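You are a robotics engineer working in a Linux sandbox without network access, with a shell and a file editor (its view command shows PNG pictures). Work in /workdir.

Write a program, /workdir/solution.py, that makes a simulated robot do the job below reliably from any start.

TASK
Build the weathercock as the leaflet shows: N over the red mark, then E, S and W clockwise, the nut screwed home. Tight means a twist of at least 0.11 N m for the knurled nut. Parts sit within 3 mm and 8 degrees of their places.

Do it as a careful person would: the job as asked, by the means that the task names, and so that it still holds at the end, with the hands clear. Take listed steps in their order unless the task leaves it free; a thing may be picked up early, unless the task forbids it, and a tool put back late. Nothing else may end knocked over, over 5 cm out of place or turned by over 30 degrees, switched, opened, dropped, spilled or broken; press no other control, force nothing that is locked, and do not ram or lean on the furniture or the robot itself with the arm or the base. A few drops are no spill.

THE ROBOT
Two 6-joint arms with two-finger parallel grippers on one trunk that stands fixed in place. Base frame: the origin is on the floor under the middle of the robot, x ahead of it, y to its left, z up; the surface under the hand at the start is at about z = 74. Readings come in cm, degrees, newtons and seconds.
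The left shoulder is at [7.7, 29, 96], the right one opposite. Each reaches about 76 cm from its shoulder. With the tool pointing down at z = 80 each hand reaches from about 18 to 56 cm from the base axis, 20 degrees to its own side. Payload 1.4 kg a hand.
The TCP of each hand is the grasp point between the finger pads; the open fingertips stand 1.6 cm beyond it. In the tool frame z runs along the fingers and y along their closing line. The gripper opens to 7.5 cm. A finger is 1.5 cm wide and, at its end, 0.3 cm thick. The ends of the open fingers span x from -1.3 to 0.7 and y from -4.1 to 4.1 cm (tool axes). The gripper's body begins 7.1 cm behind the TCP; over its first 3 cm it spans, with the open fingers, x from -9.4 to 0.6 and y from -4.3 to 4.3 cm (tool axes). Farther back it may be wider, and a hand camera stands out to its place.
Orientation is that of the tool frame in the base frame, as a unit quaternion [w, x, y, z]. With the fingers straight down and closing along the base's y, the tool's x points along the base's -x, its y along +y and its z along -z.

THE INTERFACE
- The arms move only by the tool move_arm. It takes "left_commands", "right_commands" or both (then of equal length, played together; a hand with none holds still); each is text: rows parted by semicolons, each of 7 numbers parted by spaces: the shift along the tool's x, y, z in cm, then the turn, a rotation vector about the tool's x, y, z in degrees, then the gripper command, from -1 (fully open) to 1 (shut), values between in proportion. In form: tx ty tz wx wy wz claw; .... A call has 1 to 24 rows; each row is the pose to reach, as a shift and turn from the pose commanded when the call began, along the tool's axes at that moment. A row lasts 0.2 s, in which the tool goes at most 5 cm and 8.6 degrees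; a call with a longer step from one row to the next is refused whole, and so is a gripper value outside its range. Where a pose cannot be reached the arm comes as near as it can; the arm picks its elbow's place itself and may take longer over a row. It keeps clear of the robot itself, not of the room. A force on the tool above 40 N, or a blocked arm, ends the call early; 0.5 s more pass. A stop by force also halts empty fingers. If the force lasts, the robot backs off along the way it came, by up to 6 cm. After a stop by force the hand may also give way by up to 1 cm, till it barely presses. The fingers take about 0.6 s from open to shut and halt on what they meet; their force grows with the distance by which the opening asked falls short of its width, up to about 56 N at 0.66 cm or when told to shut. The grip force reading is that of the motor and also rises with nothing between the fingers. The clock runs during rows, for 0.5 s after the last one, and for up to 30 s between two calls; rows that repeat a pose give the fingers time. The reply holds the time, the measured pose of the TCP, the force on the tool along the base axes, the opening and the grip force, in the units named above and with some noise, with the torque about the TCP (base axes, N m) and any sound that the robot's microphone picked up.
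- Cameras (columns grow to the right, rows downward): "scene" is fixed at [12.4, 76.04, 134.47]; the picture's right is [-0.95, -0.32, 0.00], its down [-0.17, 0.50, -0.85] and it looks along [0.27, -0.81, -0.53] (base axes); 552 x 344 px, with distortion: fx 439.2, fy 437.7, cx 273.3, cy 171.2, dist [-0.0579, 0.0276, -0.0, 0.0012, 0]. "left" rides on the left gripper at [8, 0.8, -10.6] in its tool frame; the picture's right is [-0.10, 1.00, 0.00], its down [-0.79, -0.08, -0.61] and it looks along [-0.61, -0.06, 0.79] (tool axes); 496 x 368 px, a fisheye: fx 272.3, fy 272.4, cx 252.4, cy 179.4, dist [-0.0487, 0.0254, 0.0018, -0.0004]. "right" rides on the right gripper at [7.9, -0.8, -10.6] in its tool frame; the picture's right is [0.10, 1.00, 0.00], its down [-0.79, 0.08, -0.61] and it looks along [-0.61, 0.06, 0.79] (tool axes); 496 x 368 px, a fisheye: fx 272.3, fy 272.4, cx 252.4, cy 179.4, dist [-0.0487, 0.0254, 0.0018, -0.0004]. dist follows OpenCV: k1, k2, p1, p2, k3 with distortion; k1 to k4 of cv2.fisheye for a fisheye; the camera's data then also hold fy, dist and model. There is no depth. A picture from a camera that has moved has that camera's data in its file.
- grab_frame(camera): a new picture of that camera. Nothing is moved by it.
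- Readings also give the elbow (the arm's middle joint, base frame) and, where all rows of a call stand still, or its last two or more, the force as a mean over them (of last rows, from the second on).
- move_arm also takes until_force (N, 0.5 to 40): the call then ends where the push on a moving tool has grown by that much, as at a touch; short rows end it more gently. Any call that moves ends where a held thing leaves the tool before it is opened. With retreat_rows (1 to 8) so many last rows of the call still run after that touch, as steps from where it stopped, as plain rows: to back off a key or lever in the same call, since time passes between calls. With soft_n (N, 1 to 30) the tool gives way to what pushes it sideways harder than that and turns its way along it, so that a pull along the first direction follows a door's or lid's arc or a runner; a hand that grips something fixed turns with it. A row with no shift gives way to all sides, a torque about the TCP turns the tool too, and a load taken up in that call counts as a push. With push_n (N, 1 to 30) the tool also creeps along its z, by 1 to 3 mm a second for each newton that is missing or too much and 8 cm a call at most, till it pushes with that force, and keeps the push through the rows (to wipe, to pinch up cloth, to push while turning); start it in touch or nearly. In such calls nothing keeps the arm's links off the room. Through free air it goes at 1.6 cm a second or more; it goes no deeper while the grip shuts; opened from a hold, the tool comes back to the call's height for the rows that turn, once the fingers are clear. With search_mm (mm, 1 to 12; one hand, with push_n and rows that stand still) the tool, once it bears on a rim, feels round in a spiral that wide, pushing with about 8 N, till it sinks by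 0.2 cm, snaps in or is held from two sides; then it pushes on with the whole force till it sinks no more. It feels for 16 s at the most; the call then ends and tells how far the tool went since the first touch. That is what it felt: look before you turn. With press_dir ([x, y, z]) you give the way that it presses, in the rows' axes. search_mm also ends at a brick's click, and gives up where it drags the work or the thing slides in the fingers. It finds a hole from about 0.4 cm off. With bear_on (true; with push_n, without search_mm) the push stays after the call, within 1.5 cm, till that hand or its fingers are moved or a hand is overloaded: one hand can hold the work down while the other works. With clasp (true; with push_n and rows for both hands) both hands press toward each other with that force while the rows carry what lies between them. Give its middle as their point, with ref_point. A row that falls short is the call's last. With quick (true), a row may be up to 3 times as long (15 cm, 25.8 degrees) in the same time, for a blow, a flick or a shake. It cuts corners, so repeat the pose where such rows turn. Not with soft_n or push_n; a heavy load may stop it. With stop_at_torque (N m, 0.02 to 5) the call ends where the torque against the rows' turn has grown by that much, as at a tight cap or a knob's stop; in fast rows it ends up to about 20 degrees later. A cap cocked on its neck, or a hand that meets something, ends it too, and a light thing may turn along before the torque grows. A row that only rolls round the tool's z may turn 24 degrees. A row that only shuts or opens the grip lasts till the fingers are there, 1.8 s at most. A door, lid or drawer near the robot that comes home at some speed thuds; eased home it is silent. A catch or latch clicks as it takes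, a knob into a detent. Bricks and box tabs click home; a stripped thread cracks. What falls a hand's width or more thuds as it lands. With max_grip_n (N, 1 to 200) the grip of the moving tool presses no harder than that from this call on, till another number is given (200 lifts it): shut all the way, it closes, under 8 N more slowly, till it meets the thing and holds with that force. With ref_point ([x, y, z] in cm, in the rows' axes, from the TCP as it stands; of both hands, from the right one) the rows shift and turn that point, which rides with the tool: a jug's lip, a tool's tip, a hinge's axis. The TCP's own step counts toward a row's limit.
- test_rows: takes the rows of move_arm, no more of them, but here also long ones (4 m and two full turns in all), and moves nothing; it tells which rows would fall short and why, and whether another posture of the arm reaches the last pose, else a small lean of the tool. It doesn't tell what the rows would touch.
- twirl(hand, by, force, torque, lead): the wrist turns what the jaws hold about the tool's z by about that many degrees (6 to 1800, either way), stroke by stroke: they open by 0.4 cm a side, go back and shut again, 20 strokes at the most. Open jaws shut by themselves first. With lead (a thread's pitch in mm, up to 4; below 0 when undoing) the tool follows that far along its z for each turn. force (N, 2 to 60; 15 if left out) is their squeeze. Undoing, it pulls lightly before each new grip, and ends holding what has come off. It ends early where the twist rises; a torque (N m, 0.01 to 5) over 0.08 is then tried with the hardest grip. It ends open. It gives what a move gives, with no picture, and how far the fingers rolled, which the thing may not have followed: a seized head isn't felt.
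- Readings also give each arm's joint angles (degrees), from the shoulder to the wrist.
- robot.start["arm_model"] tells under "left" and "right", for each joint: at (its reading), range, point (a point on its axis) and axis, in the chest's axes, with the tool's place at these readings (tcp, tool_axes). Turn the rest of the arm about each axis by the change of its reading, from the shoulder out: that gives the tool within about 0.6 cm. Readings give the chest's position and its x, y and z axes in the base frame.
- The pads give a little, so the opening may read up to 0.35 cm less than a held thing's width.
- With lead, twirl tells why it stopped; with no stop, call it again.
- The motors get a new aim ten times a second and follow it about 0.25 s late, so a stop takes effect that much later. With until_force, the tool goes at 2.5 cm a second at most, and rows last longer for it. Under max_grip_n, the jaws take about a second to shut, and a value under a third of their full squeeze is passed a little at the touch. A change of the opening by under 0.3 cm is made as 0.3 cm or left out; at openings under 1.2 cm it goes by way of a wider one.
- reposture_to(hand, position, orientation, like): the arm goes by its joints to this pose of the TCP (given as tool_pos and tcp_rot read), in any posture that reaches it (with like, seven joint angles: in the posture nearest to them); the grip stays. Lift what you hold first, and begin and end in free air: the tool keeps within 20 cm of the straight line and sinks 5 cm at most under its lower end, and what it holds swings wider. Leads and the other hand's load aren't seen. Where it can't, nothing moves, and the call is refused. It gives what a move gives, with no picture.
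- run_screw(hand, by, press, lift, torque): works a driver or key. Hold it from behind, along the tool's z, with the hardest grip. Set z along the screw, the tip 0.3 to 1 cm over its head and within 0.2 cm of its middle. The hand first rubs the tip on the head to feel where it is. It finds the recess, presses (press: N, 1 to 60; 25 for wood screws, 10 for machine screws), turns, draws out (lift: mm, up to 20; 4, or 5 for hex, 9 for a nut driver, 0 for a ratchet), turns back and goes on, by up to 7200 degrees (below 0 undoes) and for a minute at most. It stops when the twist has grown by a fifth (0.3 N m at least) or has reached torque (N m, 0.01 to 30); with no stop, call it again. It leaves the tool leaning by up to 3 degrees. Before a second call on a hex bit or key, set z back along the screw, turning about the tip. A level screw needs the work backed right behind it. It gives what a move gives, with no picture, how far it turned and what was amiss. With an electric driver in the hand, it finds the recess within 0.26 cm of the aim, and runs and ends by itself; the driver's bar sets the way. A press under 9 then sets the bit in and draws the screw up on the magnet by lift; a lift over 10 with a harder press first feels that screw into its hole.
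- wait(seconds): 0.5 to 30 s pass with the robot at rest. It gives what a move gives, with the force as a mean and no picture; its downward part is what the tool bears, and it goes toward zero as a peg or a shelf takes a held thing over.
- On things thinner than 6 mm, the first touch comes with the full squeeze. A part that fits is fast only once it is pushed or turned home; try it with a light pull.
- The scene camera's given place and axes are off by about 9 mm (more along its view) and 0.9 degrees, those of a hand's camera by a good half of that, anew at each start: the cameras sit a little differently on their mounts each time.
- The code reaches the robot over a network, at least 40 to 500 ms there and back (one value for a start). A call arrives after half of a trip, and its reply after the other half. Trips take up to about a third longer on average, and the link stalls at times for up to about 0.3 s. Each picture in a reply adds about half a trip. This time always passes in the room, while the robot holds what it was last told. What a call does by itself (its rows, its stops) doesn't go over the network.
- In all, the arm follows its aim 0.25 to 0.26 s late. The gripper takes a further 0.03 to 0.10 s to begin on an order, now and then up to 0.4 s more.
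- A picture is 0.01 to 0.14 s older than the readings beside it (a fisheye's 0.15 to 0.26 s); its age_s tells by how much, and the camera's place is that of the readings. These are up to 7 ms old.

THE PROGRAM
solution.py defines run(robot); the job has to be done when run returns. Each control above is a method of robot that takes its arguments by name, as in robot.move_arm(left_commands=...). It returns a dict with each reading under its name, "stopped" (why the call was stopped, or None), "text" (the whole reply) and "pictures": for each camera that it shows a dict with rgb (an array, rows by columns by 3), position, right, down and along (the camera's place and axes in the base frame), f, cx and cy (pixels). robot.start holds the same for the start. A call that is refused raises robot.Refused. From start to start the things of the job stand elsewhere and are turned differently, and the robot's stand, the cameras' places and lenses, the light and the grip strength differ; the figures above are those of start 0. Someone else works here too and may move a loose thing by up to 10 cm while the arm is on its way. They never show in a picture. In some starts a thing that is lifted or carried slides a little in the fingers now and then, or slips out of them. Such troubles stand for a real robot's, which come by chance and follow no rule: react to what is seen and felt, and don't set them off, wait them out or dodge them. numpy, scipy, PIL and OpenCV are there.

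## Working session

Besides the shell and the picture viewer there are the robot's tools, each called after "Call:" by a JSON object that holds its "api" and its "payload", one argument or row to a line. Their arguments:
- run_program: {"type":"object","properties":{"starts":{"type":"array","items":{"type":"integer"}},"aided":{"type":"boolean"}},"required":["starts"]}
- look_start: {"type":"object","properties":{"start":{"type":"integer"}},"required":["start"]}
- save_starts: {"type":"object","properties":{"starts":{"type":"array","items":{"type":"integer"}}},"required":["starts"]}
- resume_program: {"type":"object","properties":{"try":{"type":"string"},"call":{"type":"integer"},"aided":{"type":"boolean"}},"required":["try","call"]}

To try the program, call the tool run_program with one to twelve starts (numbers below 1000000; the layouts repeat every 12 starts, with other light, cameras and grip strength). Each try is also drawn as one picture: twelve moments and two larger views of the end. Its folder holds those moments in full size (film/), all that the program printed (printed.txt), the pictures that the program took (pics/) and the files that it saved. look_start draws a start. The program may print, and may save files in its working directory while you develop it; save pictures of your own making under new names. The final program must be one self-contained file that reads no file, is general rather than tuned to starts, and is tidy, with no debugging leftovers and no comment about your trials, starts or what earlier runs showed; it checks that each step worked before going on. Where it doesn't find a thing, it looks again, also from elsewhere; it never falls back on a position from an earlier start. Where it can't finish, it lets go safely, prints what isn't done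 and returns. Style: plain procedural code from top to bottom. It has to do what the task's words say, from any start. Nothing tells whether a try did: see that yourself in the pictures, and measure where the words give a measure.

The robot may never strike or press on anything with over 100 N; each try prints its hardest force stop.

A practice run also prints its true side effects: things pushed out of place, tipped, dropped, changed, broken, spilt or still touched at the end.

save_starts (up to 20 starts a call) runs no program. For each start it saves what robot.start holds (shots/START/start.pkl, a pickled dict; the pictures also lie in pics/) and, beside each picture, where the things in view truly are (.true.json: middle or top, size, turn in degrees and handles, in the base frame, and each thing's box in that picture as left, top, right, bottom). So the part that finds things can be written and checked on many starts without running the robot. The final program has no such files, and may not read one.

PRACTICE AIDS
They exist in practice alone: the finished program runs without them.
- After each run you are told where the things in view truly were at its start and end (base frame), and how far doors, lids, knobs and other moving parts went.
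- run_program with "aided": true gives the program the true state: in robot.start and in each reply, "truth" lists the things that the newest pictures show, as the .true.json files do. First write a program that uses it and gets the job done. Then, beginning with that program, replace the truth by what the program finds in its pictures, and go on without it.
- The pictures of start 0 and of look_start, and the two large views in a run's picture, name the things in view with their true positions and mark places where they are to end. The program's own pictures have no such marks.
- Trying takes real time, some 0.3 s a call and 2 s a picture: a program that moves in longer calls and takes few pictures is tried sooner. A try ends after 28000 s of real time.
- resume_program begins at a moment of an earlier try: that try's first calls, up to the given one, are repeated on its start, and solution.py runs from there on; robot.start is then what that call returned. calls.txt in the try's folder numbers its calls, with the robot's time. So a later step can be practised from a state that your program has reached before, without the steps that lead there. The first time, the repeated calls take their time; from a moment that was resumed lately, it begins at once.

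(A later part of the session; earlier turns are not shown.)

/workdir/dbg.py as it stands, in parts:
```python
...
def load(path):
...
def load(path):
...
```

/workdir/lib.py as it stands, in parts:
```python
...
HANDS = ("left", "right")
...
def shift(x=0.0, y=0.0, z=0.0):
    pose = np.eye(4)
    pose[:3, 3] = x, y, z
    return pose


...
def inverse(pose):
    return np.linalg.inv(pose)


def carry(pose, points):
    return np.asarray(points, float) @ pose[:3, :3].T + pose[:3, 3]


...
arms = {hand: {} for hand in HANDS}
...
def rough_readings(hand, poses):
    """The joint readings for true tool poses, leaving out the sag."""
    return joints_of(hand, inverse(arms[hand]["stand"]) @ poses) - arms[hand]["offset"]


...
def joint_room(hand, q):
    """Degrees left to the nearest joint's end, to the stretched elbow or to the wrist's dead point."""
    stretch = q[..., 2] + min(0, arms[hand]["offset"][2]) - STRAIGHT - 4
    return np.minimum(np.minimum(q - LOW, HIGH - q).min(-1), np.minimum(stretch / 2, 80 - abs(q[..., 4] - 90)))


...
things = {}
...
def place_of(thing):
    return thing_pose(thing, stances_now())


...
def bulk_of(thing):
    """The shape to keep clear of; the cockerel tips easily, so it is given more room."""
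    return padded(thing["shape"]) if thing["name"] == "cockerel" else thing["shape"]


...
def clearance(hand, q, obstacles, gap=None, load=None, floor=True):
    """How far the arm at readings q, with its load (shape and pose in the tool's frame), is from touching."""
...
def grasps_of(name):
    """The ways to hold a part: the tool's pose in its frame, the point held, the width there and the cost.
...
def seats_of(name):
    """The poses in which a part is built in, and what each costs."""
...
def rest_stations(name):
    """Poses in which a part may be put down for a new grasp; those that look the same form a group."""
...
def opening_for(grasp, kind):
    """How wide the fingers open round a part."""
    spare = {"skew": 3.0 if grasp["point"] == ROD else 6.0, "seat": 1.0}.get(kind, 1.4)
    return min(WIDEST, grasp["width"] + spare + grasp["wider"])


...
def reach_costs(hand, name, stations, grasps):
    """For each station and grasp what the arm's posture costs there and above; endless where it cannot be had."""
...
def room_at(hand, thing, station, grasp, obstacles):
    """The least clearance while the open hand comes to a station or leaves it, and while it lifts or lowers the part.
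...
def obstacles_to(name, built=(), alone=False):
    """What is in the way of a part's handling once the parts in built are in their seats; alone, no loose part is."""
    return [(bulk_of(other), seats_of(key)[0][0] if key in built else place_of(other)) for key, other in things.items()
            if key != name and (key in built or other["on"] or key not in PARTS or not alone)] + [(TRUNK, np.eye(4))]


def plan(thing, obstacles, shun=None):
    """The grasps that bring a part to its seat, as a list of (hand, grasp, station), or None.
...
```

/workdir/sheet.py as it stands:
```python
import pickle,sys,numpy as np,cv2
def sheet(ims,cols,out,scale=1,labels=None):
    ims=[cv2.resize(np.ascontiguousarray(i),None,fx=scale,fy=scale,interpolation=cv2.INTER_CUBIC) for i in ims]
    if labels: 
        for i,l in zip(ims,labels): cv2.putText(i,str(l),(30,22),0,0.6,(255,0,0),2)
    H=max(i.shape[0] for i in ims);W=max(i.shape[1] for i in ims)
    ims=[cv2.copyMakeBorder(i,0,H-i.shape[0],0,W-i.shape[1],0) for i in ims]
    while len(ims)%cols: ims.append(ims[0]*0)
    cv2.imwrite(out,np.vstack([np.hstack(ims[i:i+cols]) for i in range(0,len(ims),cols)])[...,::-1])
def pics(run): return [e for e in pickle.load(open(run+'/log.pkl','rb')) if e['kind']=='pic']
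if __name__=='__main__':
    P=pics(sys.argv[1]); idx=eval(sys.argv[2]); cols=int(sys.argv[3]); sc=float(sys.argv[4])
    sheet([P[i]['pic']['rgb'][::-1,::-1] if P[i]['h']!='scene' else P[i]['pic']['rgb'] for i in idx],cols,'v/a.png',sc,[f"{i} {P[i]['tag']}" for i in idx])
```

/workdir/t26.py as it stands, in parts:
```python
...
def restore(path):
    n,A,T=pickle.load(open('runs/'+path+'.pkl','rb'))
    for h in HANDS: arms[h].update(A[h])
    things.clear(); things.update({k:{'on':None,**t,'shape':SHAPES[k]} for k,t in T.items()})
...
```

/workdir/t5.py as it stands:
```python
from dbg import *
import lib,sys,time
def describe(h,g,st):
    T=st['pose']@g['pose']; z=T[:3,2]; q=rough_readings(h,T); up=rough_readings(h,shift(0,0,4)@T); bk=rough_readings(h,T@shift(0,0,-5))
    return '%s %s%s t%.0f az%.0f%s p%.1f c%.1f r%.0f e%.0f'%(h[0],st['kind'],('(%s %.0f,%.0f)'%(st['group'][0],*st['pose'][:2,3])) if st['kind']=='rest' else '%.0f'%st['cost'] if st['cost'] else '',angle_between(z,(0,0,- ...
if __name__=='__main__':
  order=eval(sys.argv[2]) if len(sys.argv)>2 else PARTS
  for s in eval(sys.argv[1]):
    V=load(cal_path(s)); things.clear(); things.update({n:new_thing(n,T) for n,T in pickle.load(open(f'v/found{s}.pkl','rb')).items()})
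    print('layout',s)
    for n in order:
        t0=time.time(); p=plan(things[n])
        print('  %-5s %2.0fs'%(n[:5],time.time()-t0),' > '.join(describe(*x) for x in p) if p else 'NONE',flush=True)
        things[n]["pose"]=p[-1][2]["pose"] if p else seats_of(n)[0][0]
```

View /workdir/v/a.png

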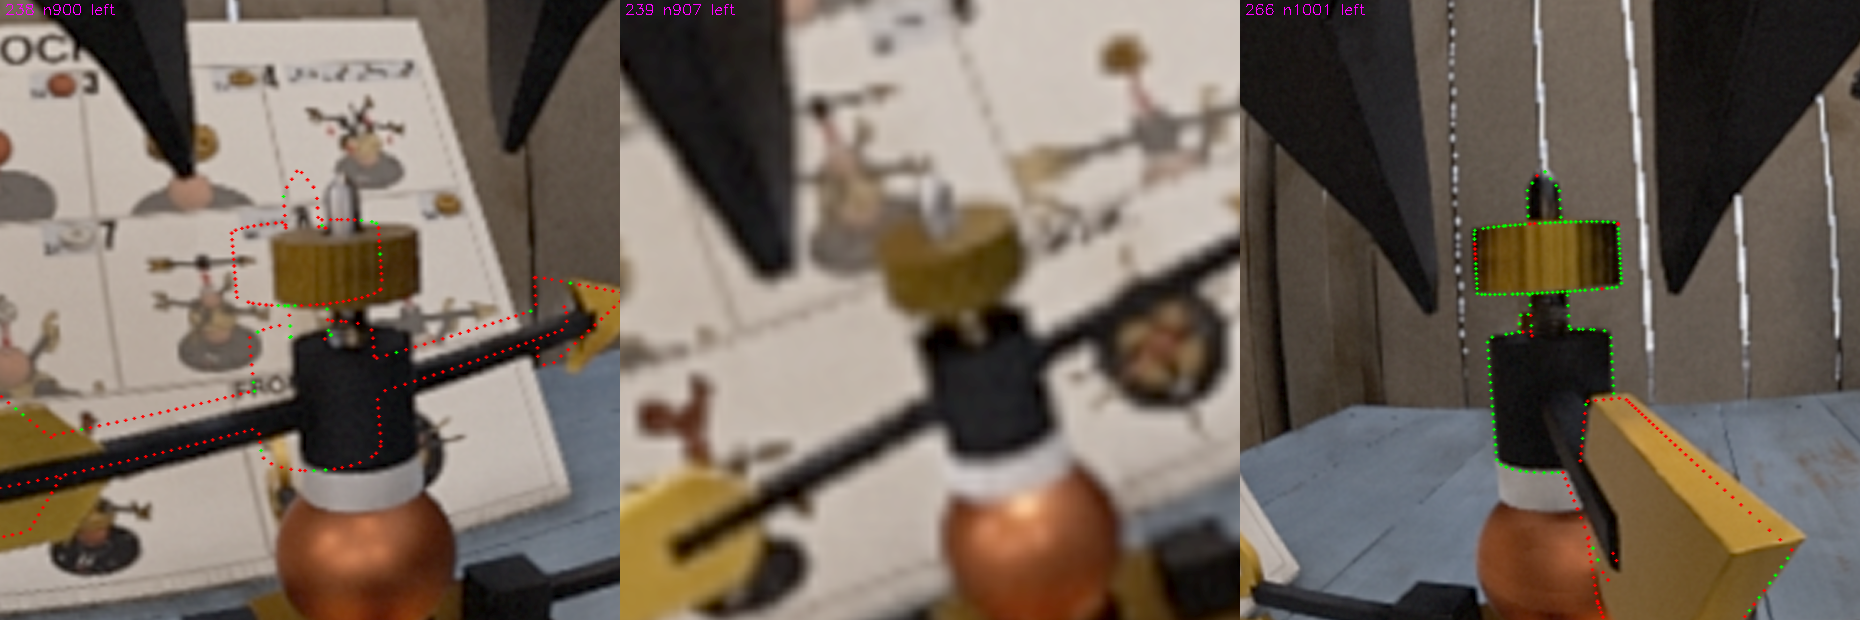

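```bash
cd /workdir; sed -n 270,313p runs/031_start29/printed.txt | cut -c1-250; cat > t49.py <<'EOF'
from dbg import *
import sys
V=load(f'runs/{sys.argv[1]}/views.pkl')
last=None
for v in V:
    p=v['things']['foot'][0][:3,3]
    if v['n']>=int(sys.argv[2]) and v['n']<=int(sys.argv[3]): print(v['n'],v['hand'],p,v['stances'][v['hand']]['q'],v['stances'][v['hand']]['play'])
EOF
python3 t49.py 031_start29 820 1005
```

```text
  [802] in hand 2.11 [-0.03 -0.04  0.01] [-0.  -0.2 -0.1] s0.58/72 like 0.24 T[49.4, 0.5, 78.3] y151 t0
CHECKPOINT ring 802 cpu 342 rss 170/290
  [802] ring l seat t51 az-14 p0.5 c7.0 r42
  [808] in hand 2.11 [-0.07  0.    0.13] [-0.1  0.6  0.2] s0.76/88 [-0.   -0.01  0.01] [-0.  0. -0.] s0.78/822 [-0.    0.   -0.02] [-0. -0. -0.] s0.77/529 like 0.39 T[59.3, 16.0, 95.9] y145 t0
  [811] over [0.03 0.   0.23] 1
  [812] touched [-0.03  0.   -0.42] aim [0. 0.]
  [815] lower [ 0.13 -0.02  3.87] 0.7 [-3.0, 1.7, 9.1]
  [816] worked [-0.13  0.11  2.86] by [-0.26  0.12 -1.  ] [0.21 1.5  0.13]
  [819] lower [ 0.02 -0.03 -0.16] 0.4 [0.9, 0.6, 1.9]
  [821] in hand 2.11 [ 0.01 -0.02 -0.04] [ 0.2 -1.  -0.4] s0.63/82 [-0.04 -0.05 -0.02] [-0.  0.  0.] s0.76/1316 [-0.   -0.03  0.01] [0.  0.  0.2] s0.75/1005 like 0.24 T[59.0, 15.9, 87.6] y145 t1
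  [821] down [ 0.06 -0.07 -0.02]
  [826] seated [ 0.01 -0.04 -0.03] [ 0.4  0.1 -0.1] s0.84/108 like 0.90 T[59.0, 15.9, 87.6] y145 t0
CHECKPOINT ring 828 cpu 344 rss 170/290
  [828] arrow l start t56 az-73 p2.1 c9.0 r17 > l seat t56 az16 p2.1 c9.0 r39
  [832] seen 5.0 [ 0.16 -0.08 -0.01] [ 0.  -0.  -0.3] s0.92/300 like 0.85 T[48.1, -24.2, 75.2] y-161 t0
  [834] seen 2.0 [ 0.05 -0.01 -0.02] [0.  0.  0.1] s0.89/601 like 0.78 T[48.1, -24.2, 75.2] y-161 t0
  [838] off [ 0.   -0.01 -0.03  0.12  0.67 -0.21] gap 2.29 2.4 [-0.07 -0.08 -0.02]
  [840] in hand 2.29 [-0.01 -0.05 -0.02] [0.3 0.1 0.2] s0.88/279 like 0.77 T[47.8, -24.1, 78.7] y-162 t1
CHECKPOINT arrow 840 cpu 347 rss 172/290
  [840] arrow l seat t55 az16 p2.1 c13.0 r38
  [846] in hand 2.29 [-0.03 -0.01  0.05] [-0.1 -0.4 -0.2] s0.86/335 [0.16 0.18 0.  ] [-0.  -0.  -0.1] s0.78/730 [0. 0. 0.] [-0.  -0.   0.2] s0.79/465 like 0.77 T[58.9, 15.8, 96.8] y-72 t1
  [849] over [0.   0.01 0.16] 1
  [850] touched [ 0.02  0.01 -0.33] aim [0. 0.]
  [855] lower [-0.03  0.02 -0.07] 0.1 [0.4, 0.3, 1.5]
  [857] in hand 2.29 [ 0.03 -0.   -0.06] [ 0.  -0.6 -0. ] s0.85/336 [-0.04 -0.04 -0.02] [-0.  0.  0.] s0.78/1357 [ 0.    0.01 -0.  ] [-0. -0.  0.] s0.79/1021 like 0.71 T[58.9, 16.0, 89.2] y-73 t0
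  [857] down [0.   0.   0.01]
  [862] seated [-0.02 -0.   -0.03] [-0.7  0.   0.1] s0.84/365 like 0.70 T[58.9, 16.0, 89.2] y-73 t1
CHECKPOINT arrow 864 cpu 349 rss 173/290
  [864] nut l start t54 az-17 p0.7 c3.0 r50 > l seat t54 az-14 p0.7 c3.0 r41
  [867] seen 5.0 [-0.02 -0.06 -0.02] [ 0.   0.2 -0.3] s0.90/70 like 0.77 T[43.9, -3.0, 74.6] y65 t0
  [869] seen 2.0 [ 0.03 -0.   -0.03] [ 0.1  0.3 -0. ] s0.93/149 like 0.82 T[43.9, -3.0, 74.6] y65 t0
  [872] off [ 0.06 -0.01  0.06 -0.08  0.27  0.2 ] gap 2.63 2.8 [ 0.04 -0.    0.09]
  [874] in hand 2.63 [-0.02 -0.06  0.05] [-0.3 -0.4  0. ] s0.86/46 like 0.69 T[43.6, -2.8, 78.1] y64 t1
CHECKPOINT nut 874 cpu 350 rss 173/290
  [874] nut l seat t53 az-15 p0.7 c7.0 r41
  [880] in hand 2.63 [-0.17 -0.01  0.39] [-0.6  2.   0.8] s0.79/93 [ 0.4   0.45 -0.01] [-0.  -0.   0.3] s0.80/1306 [0. 0. 0.] [-0.  -0.  -0.4] s0.79/575 [ 0.   -0.01 -0.  ] [-0.   0.  -0.2] s0.85/425 like 0.54 T[59.3, 16.0, 95.9] y67 t0
  [885] over [ 0.04 -0.    0.2 ] 3
  [886] touched [ 0.14 -0.01 -0.19] aim [0. 0.]
  [887] worked [-0.13 -0.07  0.98] by [-0.27 -0.06 -1.13] [ 0.04  1.15 -0.17]
  [888] lower [-0.07 -0.06 -0.14] 0.4 [-0.8, 0.0, 2.6]
  [890] in hand 2.5 [-0.    0.03 -0.13] [-0.  0. -0.] s0.93/98 [-0.07  0.08  0.05] [-0.  -0.   0.2] s0.79/1761 [-0.01  0.02 -0.01] [ 0. -0. -0.] s0.79/876 [ 0.04 -0.03  0.01] [-0.   0.  -0.4] s0.83/506 like 0.71 T[59.0, 16.0, 91.9] y57 t0
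  [890] down [-0.03 -0.04 -0.02]
  [895] seated [-0.01 -0.04 -0.01] [-0.1  0.   0.2] s0.85/119 like 0.71 T[59.0, 16.0, 91.9] y57 t0
CHECKPOINT nut 897 cpu 352 rss 174/290
820 left [57.75 14.9  73.99] [ 15.16  29.54 101.73  -4.29  91.5    4.6 ] [-0.09 -0.01 -0.03 -0.07 -0.04  0.08]
821 right [57.75 14.9  73.99] [ 35.37  32.88  77.01  11.69  69.99 -62.5 ] [ 0.21 -0.03  0.01  0.07 -0.08  0.04]
825 left [57.72 14.85 73.98] [ 15.37  19.37 109.57  -1.83  91.59   5.1 ] [-0.05  0.03 -0.01 -0.04 -0.04  0.03]
826 right [57.72 14.85 73.98] [ 35.37  32.88  77.01  11.69  69.99 -62.5 ] [ 0.21 -0.03  0.01  0.07 -0.08  0.04]
832 left [57.67 14.89 74.  ] [ 46.71  59.72  71.7   -6.7   69.11 -11.2 ] [-0.01 -0.02 -0.02 -0.02 -0.    0.02]
834 left [57.67 14.89 74.  ] [ 47.64  67.54  60.18  -3.12  69.71 -11.  ] [ 0.02 -0.05 -0.03 -0.03 -0.01 -0.02]
840 left [57.67 14.89 74.  ] [ 48.3   69.97  47.08   9.09  70.09 -10.4 ] [ 0.02 -0.05 -0.03 -0.03 -0.01 -0.02]
845 left [57.67 14.89 74.  ] [ 22.84  26.91  82.43  21.62 121.8   29.5 ] [-0.18  0.03 -0.01 -0.03  0.02 -0.01]
846 right [57.67 14.89 74.  ] [ 20.62  48.41  42.95  48.23  44.82 -93.01] [ 0.25 -0.05  0.    0.07 -0.1  -0.09]
856 left [57.84 15.07 74.  ] [ 22.51  30.97  93.7    6.71 120.92  28.8 ] [-0.19 -0.   -0.03 -0.06 -0.07  0.16]
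857 right [57.84 15.07 74.  ] [ 20.62  48.41  42.95  48.23  44.82 -93.01] [ 0.25 -0.05  0.    0.07 -0.1  -0.09]
861 left [57.79 15.02 73.98] [ 26.3   23.15  98.22  11.93 123.62  32.09] [-0.23  0.03 -0.02 -0.06 -0.02  0.06]
862 right [57.79 15.02 73.98] [ 20.62  48.41  42.95  48.23  44.82 -93.01] [ 0.25 -0.05  0.    0.07 -0.1  -0.09]
867 left [57.77 15.02 74.02] [ 52.28  33.11 125.68 -27.51 117.72  26.4 ] [-0.01 -0.03 -0.02 -0.02  0.01 -0.  ]
869 left [57.77 15.02 74.02] [ 50.18  38.9  121.25 -29.78 116.3   25.  ] [ 0.01 -0.04 -0.03 -0.03  0.01  0.  ]
874 left [57.77 15.02 74.02] [ 48.28  36.04 116.33 -20.78 114.09  23.5 ] [ 0.01 -0.04 -0.03 -0.03  0.01  0.  ]
879 left [57.77 15.02 74.02] [14.75 23.05 92.17 10.29 91.1   3.5 ] [-0.58  0.04 -0.05 -0.13  0.14 -0.16]
880 right [57.77 15.02 74.02] [22.98 71.7  35.3  11.3  32.69 74.3 ] [ 0.5  -0.02  0.04  0.12 -0.19  0.04]
889 left [58.17 15.47 74.01] [ 14.28  24.08 101.88  -2.15  89.29   4.1 ] [-0.67  0.   -0.11 -0.18  0.06 -0.02]
890 right [58.17 15.47 74.01] [22.98 71.7  35.3  11.3  32.69 74.3 ] [ 0.5  -0.02  0.04  0.12 -0.19  0.04]
894 left [58.1  15.55 74.06] [ 14.33  13.91 108.99   0.99  88.99   3.8 ] [-0.61  0.01 -0.1  -0.19  0.14 -0.11]
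895 right [58.1  15.55 74.06] [22.98 71.7  35.3  11.3  32.69 74.3 ] [ 0.5  -0.02  0.04  0.12 -0.19  0.04]
900 left [58.12 15.55 74.1 ] [ 12.81  16.22 107.3    0.6   84.12  -0.9 ] [-0.06 -0.04 -0.05 -0.05  0.01  0.01]
907 left [57.96 15.51 73.87] [ 27.74 -15.9  112.91  46.91 102.3    4.  ] [0. 0. 0. 0. 0. 0.]
910 left [57.96 15.51 73.87] [ 66.81 -10.64 143.72 -10.09 141.79 107.7 ] [0. 0. 0. 0. 0. 0.]
914 left [57.96 15.51 73.87] [ 1.17 46.64 40.3  73.68 94.3  99.8 ] [0. 0. 0. 0. 0. 0.]
917 left [57.96 15.51 73.87] [  2.98   2.7  140.56 -11.48  29.89 111.49] [0. 0. 0. 0. 0. 0.]
920 left [57.96 15.51 73.87] [-69.57   4.4  122.41  76.9   40.52  55.1 ] [0. 0. 0. 0. 0. 0.]
924 left [57.96 15.51 73.87] [22.56 45.18 38.01 76.32 87.69  3.7 ] [0. 0. 0. 0. 0. 0.]
926 left [57.96 15.51 73.87] [46.25 42.15 46.09 64.52 89.7  10.2 ] [0. 0. 0. 0. 0. 0.]
929 left [57.96 15.51 73.87] [ 58.33  -6.83 151.47  -8.91 147.83 -88.1 ] [0. 0. 0. 0. 0. 0.]
932 left [57.96 15.51 73.87] [ 30.41  26.26  91.01  74.03 139.02 -84.79] [0. 0. 0. 0. 0. 0.]
935 left [57.96 15.51 73.87] [ 44.89  14.48 108.77  75.7  158.04   4.59] [0. 0. 0. 0. 0. 0.]
938 left [57.96 15.51 73.87] [  18.71   26.43   65.2    77.65  103.89 -101.49] [0. 0. 0. 0. 0. 0.]
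940 left [57.96 15.51 73.87] [  13.73   -1.91  106.5    55.71   62.81 -101.  ] [0. 0. 0. 0. 0. 0.]
943 left [57.96 15.51 73.87] [ -30.59    1.5   133.33  -27.09   45.68 -110.6 ] [0. 0. 0. 0. 0. 0.]
947 right [57.96 15.51 73.87] [ 27.36 -14.72 112.4   49.42 105.19  11.3 ] [0. 0. 0. 0. 0. 0.]
950 right [57.96 15.51 73.87] [ 64.75  -9.38 146.13  -6.48 141.89 110.3 ] [0. 0. 0. 0. 0. 0.]
954 right [57.96 15.51 73.87] [ 0.99 45.44 41.92 72.5  93.79 99.7 ] [0. 0. 0. 0. 0. 0.]
957 right [57.96 15.51 73.87] [  2.93   2.91 139.57 -10.91  30.02 111.71] [0. 0. 0. 0. 0. 0.]
960 right [57.96 15.51 73.87] [-70.59   3.97 119.78  73.62  44.    50.89] [0. 0. 0. 0. 0. 0.]
963 right [57.96 15.51 73.87] [20.51 42.28 40.66 76.37 84.31  4.6 ] [0. 0. 0. 0. 0. 0.]
965 right [57.96 15.51 73.87] [42.99 41.05 47.98 59.21 91.01 12.1 ] [0. 0. 0. 0. 0. 0.]
968 right [57.96 15.51 73.87] [ 52.2   -3.27 142.24  -7.32 146.37 -83.21] [0. 0. 0. 0. 0. 0.]
971 right [57.96 15.51 73.87] [ 25.27  23.83  90.62  73.3  138.98 -91.  ] [0. 0. 0. 0. 0. 0.]
974 right [57.96 15.51 73.87] [ 45.73  25.92 106.05  74.41 154.88  14.61] [0. 0. 0. 0. 0. 0.]
977 right [57.96 15.51 73.87] [ 28.6   27.54  66.78  78.63 103.09 -92.5 ] [0. 0. 0. 0. 0. 0.]
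979 right [57.96 15.51 73.87] [   7.65   -4.95  104.69   55.92   61.7  -110.4 ] [0. 0. 0. 0. 0. 0.]
982 right [57.96 15.51 73.87] [ -31.26    6.03  140.24  -17.49   47.28 -102.4 ] [0. 0. 0. 0. 0. 0.]
986 left [57.7  14.79 73.97] [ 12.79  15.5  108.18   0.28  84.92  -0.7 ] [ 0.01 -0.02 -0.02 -0.04 -0.01  0.03]
1001 left [57.77 14.79 73.98] [  2.69  51.63  51.82  56.01  36.8  -63.4 ] [-0.03 -0.03  0.02  0.04 -0.19  0.04]
1004 left [57.77 14.79 73.98] [ 25.94  44.08  65.92  40.73 138.71  57.19] [ 0.01 -0.01 -0.07 -0.12 -0.06  0.07]
```

```bash
cd /workdir; cat t41.py; echo ------; cat t42.py; echo -----; cat t26.py; echo ----; cat t45.py; ls runs/031_start29/ | head -80 | tr '\n' ' '
```

```text
from t26 import *
from t5 import describe
import time,collections,sys
restore(sys.argv[1]); name=sys.argv[2]
thing=things[name]
seat={"kind": "seat", "group": "goal", "pose": seats_of(name)[0][0], "cost": 0}
grasps=grasps_of(name)
obs={k:(bulk_of(o),place_of(o)) for k,o in things.items() if k!=name}; obs['trunk']=(TRUNK,np.eye(4))
for h in HANDS:
    c=reach_costs(h,name,[seat],grasps)[0]
    ks=np.flatnonzero(c<np.inf); print(h,len(ks),'of',len(grasps))
    n=0
    for k in ks[np.argsort(c[ks])]:
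        r=room_at(h,thing,seat,grasps[k],list(obs.values()))
        block=[key for key,o in obs.items() if room_at(h,thing,seat,grasps[k],[o])<0.1] if r<0.1 else ''
        key=(tuple(block),grasps[k]['point'],round(heading((seat['pose']@grasps[k]['pose'])[:3,2])/30))
        seen=globals().setdefault('seen',collections.Counter()); seen[h,key]+=1
        if seen[h,key]<=1 and len(block)<=2: print('  ',describe(h,grasps[k],seat),grasps[k]['point'],'c%.1f room %.2f'%(c[k],r),block)
------
from t26 import *
from t5 import describe
import time,collections,sys
restore(sys.argv[1])
built=PARTS[:6]
for n in built[2:]:
    things[n].update(pose=seats_of(n)[0][0],on=None)
for name in sys.argv[2]:
  print('=====',name)
  thing=things[name]
  seat={"kind": "seat", "group": "goal", "pose": seats_of(name)[0][0], "cost": 0}
  grasps=grasps_of(name)
  obs={k:(bulk_of(o),place_of(o)) for k,o in things.items() if k!=name}; obs['trunk']=(TRUNK,np.eye(4))
  for h in HANDS:
    c=reach_costs(h,name,[seat],grasps)[0]
    ks=np.flatnonzero(c<np.inf); print(h,len(ks),'of',len(grasps))
    seen=collections.Counter()
    for k in ks[np.argsort(c[ks])]:
        if room_at(h,thing,seat,grasps[k],[obs['foot'],obs['hub'],obs['large ball']])<0.1: continue
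        block=[key for key,o in obs.items() if room_at(h,thing,seat,grasps[k],[o])<0.1]
        key=(tuple(block),grasps[k]['point'],round(heading((seat['pose']@grasps[k]['pose'])[:3,2])/45))
        seen[h,key]+=1
        if seen[h,key]<=1: print('  ',describe(h,grasps[k],seat),grasps[k]['point'],'c%.1f'%c[k],block)
-----
from dbg import *
def restore(path):
    n,A,T=pickle.load(open('runs/'+path+'.pkl','rb'))
    for h in HANDS: arms[h].update(A[h])
    things.clear(); things.update({k:{'on':None,**t,'shape':SHAPES[k]} for k,t in T.items()})
if __name__=='__main__':
  restore('028_start10/cp_898')
  L=pickle.load(open('runs/028_start10/log.pkl','rb'))
  for e in L:
    if e['n'] in (902,903):
        base=chain('left',e['aims']['left'])[6]
        for row in e['kw']['left_commands'].split(';'):
            r=np.array(row.split(),float); q=joints_of('left',base@twist(r[:6]))-arms['left']['bias']
            c=things['cockerel']; T=true_chain('left',q)[6]
            print(e['n'],q.round(0),T[:3,3],'%.2f'%clearance('left',q,[(c['shape'],c['pose'])],2.4,floor=False),end=' | ' if 0 else '\n')
  print(c['pose'][:3,3],arms['left']['bias'], arms['left']['flex'])
----
# dry run of build() on a layout: handling replaced by bookkeeping
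from dbg import *
import lib,sys,time
from t5 import describe
lib.describe=describe; lib.checkpoint=lambda *a:None
T0=[time.time()]
def say(*a):
    if a[-1] and ' > ' not in a[-1] and a[1] is None: return
    if a[-1] and things[a[0]]['hand']: return
    print('  %3.0fs'%(time.time()-T0[0]),*[x for x in a if x],flush=True); T0[0]=time.time()
lib.say=say
def pick_up(thing,hand,grasp,station):
    thing.update(hand=hand,grasp=grasp,pose=inverse(grasp['pose']),regrasp=False); mark_tried(thing['name'],grasp)
def put_down(thing,hand,grasp,station): thing.update(hand=None,pose=station['pose'])
def insert(thing,hand,grasp,station):
    base='hub' if thing['name'] in LETTERS else 'foot'
    thing.update(hand=None,on=base,pose=inverse(place_of(things[base]))@station['pose'])
lib.pick_up,lib.put_down,lib.insert=pick_up,put_down,insert
lib.screw_home=lambda:things['nut'].update(tight=True)
for s in eval(sys.argv[1]):
    V=load(cal_path(s)); del V; things.clear(); known_grasps.clear(); things.update({n:new_thing(n,T) for n,T in pickle.load(open(f'v/found{s}.pkl','rb')).items()})
    print('layout',s,flush=True)
    try: lib.build()
    except Failed as e: print('FAILED',e)
calls.txt cp_1266.pkl cp_127.pkl cp_1276.pkl cp_1304.pkl cp_140.pkl cp_172.pkl cp_183.pkl cp_184.pkl cp_266.pkl cp_277.pkl cp_286.pkl cp_297.pkl cp_307.pkl cp_319.pkl cp_346.pkl cp_360.pkl cp_372.pkl cp_384.pkl cp_408.pkl cp_418.pkl cp_428.pkl cp_440.pkl cp_450.pkl cp_463.pkl cp_472.pkl cp_485.pkl cp_565.pkl cp_574.pkl cp_657.pkl cp_667.pkl cp_690.pkl cp_702.pkl cp_714.pkl cp_728.pkl cp_751.pkl cp_761.pkl cp_791.pkl cp_802.pkl cp_828.pkl cp_84.pkl cp_840.pkl cp_864.pkl cp_874.pkl cp_897.pkl cp_900.pkl cp_94.pkl cp_982.pkl film film.png log.pkl pics printed.txt solution.py views.pkl 
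```

```bash
cd /workdir; cat > t50.py <<'EOF'
from t26 import *
from t5 import describe
import lib,sys,collections
restore(sys.argv[1]); name=sys.argv[2]; built=sys.argv[3]
thing=things[name]
seat={"kind": "seat", "group": "goal", "pose": seats_of(name)[0][0], "cost": 0}
obs={k:(bulk_of(things[k]),place_of(things[k])) for k in ('foot','hub','large ball','leaflet','rack')}
for b in built: obs[b]=(things[b]['shape'],seats_of(b)[0][0])
print({h:arms[h]['offset'] for h in HANDS})
for h in HANDS:
  seen=collections.Counter(); out=[]
  for g in grasps_of(name):
    T=seat['pose']@g['pose']
    if T[2,2]>0.1: continue
    ends=[T,shift(0,0,3.6)@T,T@shift(0,0,-2.5),T@shift(0,0,-5)]
    q=rough_readings(h,np.array(ends)); r=joint_room(h,q)
    if r[0]<0: continue
    cl=min(clearance(h,q[k],list(obs.values()),opening_for(g,'seat') if k!=1 else g['width'],floor=False) for k in range(3))
    if cl<0.1 : continue
    out.append((r[:3].min(),describe(h,g,seat),g['point'],r,cl,q[0]))
  for o in sorted(out,key=lambda o:-o[0]):
    key=(o[2],o[1].split('az')[1][:2]); seen[key]+=1
    if seen[key]<2: print(*o[1:4],'%.2f'%o[4],o[5].round(0))
EOF
python3 t50.py 031_start29/cp_172 E N | head -50
```

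```text
{'left': array([ 1.55, -0.37,  0.05,  1.21,  0.37, -2.43]), 'right': array([-2.02,  0.21, -0.62,  5.53, -1.98, -0.54])}
l seat t64 az-2 p1.5 c8.0 r50 e101 (0, -0.45, 1.5) [49.77 48.84 52.21 47.12] 0.16 [ 15.  34. 117. -34. 103.   9.]
l seat t90 az-66 p3.0 c1.0 r3 e96 (3.0, 0, 0.8) [3.45 7.26 2.31 0.49] 0.42 [ -8.  65. 110. -85.  17. -88.]
l seat t90 az-70 p0.0 c0.8 r3 e94 (0, 0, 0) [ 3.02  5.44  2.05 -1.34] 0.20 [ -6.  67. 108. -85.  15. -88.]
l seat t90 az-66 p2.2 c3.5 r3 e97 (2.2, 0, 0.8) [2.55 6.71 1.46 0.05] 0.58 [ -8.  65. 111. -85.  17. -88.]
l seat t90 az-66 p4.0 c5.5 r2 e97 (4.0, 0, 0.8) [ 2.47  4.57  1.14 -2.36] 2.06 [-11.  65. 111. -86.  15. -88.]
l seat t90 az-66 p0.0 c3.0 r1 e97 (0, 0, 0) [ 1.01  4.99 -0.45 -1.5 ] 0.38 [ -5.  66. 111. -87.  20. -88.]
l seat t90 az-70 p2.2 c1.3 r2 e94 (2.2, 0, 0.8) [ 2.47  2.47 -0.89 -4.31] 0.28 [ -9.  65. 108. -83.  12. -88.]
l seat t90 az-70 p3.0 c1.2 r2 e94 (3.0, 0, 0.8) [ 1.83  1.83 -1.5  -4.9 ] 0.76 [ -9.  66. 107. -83.  12. -88.]
l seat t28 az-92^ p0.8 c0.8 r1 e-0 (0, 0, 0.8) [ 1.19 -2.02 -2.02 -4.01] 0.11 [-2. 78. 20. 83. 62. 90.]
l seat t90 az-38 p0.0 c3.0 r0 e98 (0, 0, 0) [ 0.31  4.31 -3.49 -7.15] 0.14 [ -5.  66. 111. -88.  48.  92.]
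r seat t90 az22 p3.0 c4.0 r4 e12 (3.0, 0, 0.8) [ 3.73  9.16 15.08 21.43] 0.21 [ 57.  98.  26. -38. 125. -89.]
r seat t80 az-2 p1.5 c8.0 r4 e11 (0, -0.45, 1.5) [ 4.01  3.56 12.36 17.15] 0.13 [ 56.  86.  26.  -9. 146.  16.]
```

```bash
cd /workdir; cat > t51.py <<'EOF'
from t26 import *
from t5 import describe
import lib,sys,collections
restore(sys.argv[1]); name=sys.argv[2]; built=sys.argv[3]
thing=things[name]
seat={"kind": "seat", "group": "goal", "pose": seats_of(name)[0][0], "cost": 0}
obs={k:(bulk_of(things[k]),place_of(things[k])) for k in ('foot','hub')}
for b in built: obs[b]=(things[b]['shape'],seats_of(b)[0][0])
obs['self']=(thing['shape'],seat['pose'])
h='left'
for g in grasps_of(name):
    T=seat['pose']@g['pose']
    if T[2,2]>0.1 or abs(g['pose'][0,1])<.9: continue
    q=rough_readings(h,T)
    if joint_room(h,q)<10: continue
    cl=np.array([[min(clearance(h,rough_readings(h,T@shift(0,0,-b)),[o],g['width']+w,floor=False) for b in (0,1.67,3.3,5)) for o in obs.values()] for w in (1.0,0.6)])
    if cl[1].min()>0.05: print(describe(h,g,seat),g['point'],carry(inverse(g['pose']),g['point']),cl[0],cl[1],'%.2f'%room_at(h,thing,seat,g,list(obs.values())[:-1]))
print(list(obs))
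EOF
python3 t51.py 031_start29/cp_172 E N | head -60; grep -h -o -E '[lr] seat t[0-9]+ az-?[0-9]+\^? p(0.1|0.8|1.5) c[0-9.]+' runs/03[01]*/printed.txt | sort | uniq -c | sort -rn | head -30
```

```text
l seat t80 az-2 p1.5 c8.0 r20 e113 (0, -0.45, 1.5) [ 0.35 -0.    1.33] [0.99 0.15 0.13 0.21] [1.19 0.34 0.13 0.21] -1.00
l seat t76 az-2 p1.5 c8.0 r29 e111 (0, -0.45, 1.5) [ 0.35 -0.    1.33] [0.92 0.15 0.34 0.21] [1.11 0.35 0.37 0.21] 0.13
l seat t72 az-2 p1.5 c8.0 r37 e108 (0, -0.45, 1.5) [ 0.35 -0.    1.33] [0.85 0.15 0.52 0.21] [0.97 0.35 0.52 0.21] 0.15
l seat t68 az-2 p1.5 c8.0 r45 e105 (0, -0.45, 1.5) [0.35 0.   1.33] [0.69 0.15 0.7  0.21] [0.82 0.35 0.7  0.21] 0.15
l seat t64 az-2 p1.5 c8.0 r50 e101 (0, -0.45, 1.5) [ 0.35 -0.    1.33] [0.54 0.16 0.85 0.21] [0.7  0.36 0.88 0.21] 0.16
l seat t60 az-2 p1.5 c8.0 r48 e97 (0, -0.45, 1.5) [0.35 0.   1.33] [0.34 0.16 1.   0.21] [0.34 0.36 1.02 0.21] 0.16
l seat t52 az-2 p1.5 c8.0 r45 e90 (0, 0.45, 1.5) [ 0.35 -0.    1.33] [0.03 0.27 0.8  0.15] [0.17 0.47 0.8  0.15] -1.00
['foot', 'hub', 'N', 'self']
      7 r seat t36 az89^ p1.5 c8.0
      6 r seat t68 az89 p0.8 c3.0
      6 r seat t64 az90 p0.8 c3.0
      5 r seat t64 az94 p0.8 c3.0
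      5 l seat t68 az2 p0.8 c3.0
      3 r seat t84 az85 p0.8 c8.0
      3 r seat t80 az91 p0.8 c8.0
      3 r seat t68 az90 p0.8 c3.0
      3 r seat t64 az96 p0.8 c3.0
      3 r seat t64 az93 p0.8 c3.0
      3 r seat t64 az88 p0.8 c3.0
      3 r seat t64 az87 p0.8 c3.0
      3 r seat t52 az90 p1.5 c8.0
      3 r seat t52 az89 p1.5 c8.0
      3 l seat t68 az1 p0.8 c3.0
      2 r seat t68 az90 p0.8 c7.0
      2 r seat t64 az90 p0.8 c7.0
      2 l seat t64 az0 p0.8 c3.0
      2 l seat t28 az-90^ p0.8 c7.0
      1 r seat t85 az85 p0.8 c12.0
      1 r seat t80 az90 p0.8 c12.0
      1 r seat t68 az89 p0.8 c7.0
      1 r seat t65 az96 p0.8 c7.0
      1 r seat t65 az94 p0.8 c7.0
      1 r seat t65 az93 p0.8 c7.0
      1 r seat t64 az87 p0.8 c7.0
      1 r seat t63 az88 p0.8 c7.0
      1 r seat t52 az89 p1.5 c12.0
      1 r seat t51 az89 p1.5 c12.0
      1 r seat t37 az90^ p1.5 c12.0
```

```bash
cd /workdir; cat > t52.py <<'EOF'
from t26 import *
from t5 import describe
import lib,sys,collections,time
restore(sys.argv[1]); name=sys.argv[2]; built=sys.argv[3]
thing=things[name]
t=time.time(); obs=obstacles_to(name,frozenset(built),alone=True)
p=plan(thing,obs); print(p and ' > '.join(describe(*x) for x in p),time.time()-t)
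seat={"kind": "seat", "group": "goal", "pose": seats_of(name)[0][0], "cost": 0}
G=grasps_of(name); rests=rest_stations(name)
for h in HANDS:
    c=reach_costs(h,name,[seat],G)[0]
    for k in np.flatnonzero(c<np.inf):
        r=room_at(h,thing,seat,G[k],obs)
        if r>=0.1:
            rc=reach_costs(h,name,rests,[G[k]])[:,0]; ok=np.flatnonzero(rc<np.inf)
            print(describe(h,G[k],seat),G[k]['point'],'room %.2f'%r,'cost %.1f'%c[k],len(ok),collections.Counter(rests[i]['group'][0] for i in ok),[round(room_at(h,thing,rests[i],G[k],obs),2) for i in ok[::max(1,len(ok)//6)]])
EOF
python3 t52.py 031_start29/cp_172 E N; cat t5.py | head -12
```

```text
None 6.012619495391846
l seat t76 az-2 p1.5 c8.0 r29 e111 (0, -0.45, 1.5) room 0.13 cost 9.5 0 Counter() []
l seat t72 az-2 p1.5 c8.0 r37 e108 (0, -0.45, 1.5) room 0.15 cost 9.3 0 Counter() []
l seat t68 az-2 p1.5 c8.0 r45 e105 (0, -0.45, 1.5) room 0.15 cost 9.3 0 Counter() []
l seat t64 az-2 p1.5 c8.0 r50 e101 (0, -0.45, 1.5) room 0.16 cost 9.3 0 Counter() []
l seat t60 az-2 p1.5 c8.0 r48 e97 (0, -0.45, 1.5) room 0.16 cost 9.3 0 Counter() []
from dbg import *
import lib,sys,time
def describe(h,g,st):
    T=st['pose']@g['pose']; z=T[:3,2]; q=rough_readings(h,T); up=rough_readings(h,shift(0,0,4)@T); bk=rough_readings(h,T@shift(0,0,-5))
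    return '%s %s%s t%.0f az%.0f%s p%.1f c%.1f r%.0f e%.0f'%(h[0],st['kind'],('(%s %.0f,%.0f)'%(st['group'][0],*st['pose'][:2,3])) if st['kind']=='rest' else '%.0f'%st['cost'] if st['cost'] else '',angle_between(z,(0,0,-1)),heading(z),'^' if T[2,0]>.1 else '',g['point'][0] or g['point'][2],g['cost'],joint_room(h,q),min(q[2],up[2],bk[2])-STRAIGHT)
if __name__=='__main__':
  order=eval(sys.argv[2]) if len(sys.argv)>2 else PARTS
  for s in eval(sys.argv[1]):
    V=load(cal_path(s)); things.clear(); things.update({n:new_thing(n,T) for n,T in pickle.load(open(f'v/found{s}.pkl','rb')).items()})
    print('layout',s)
    for n in order:
        t0=time.time(); p=plan(things[n])
```

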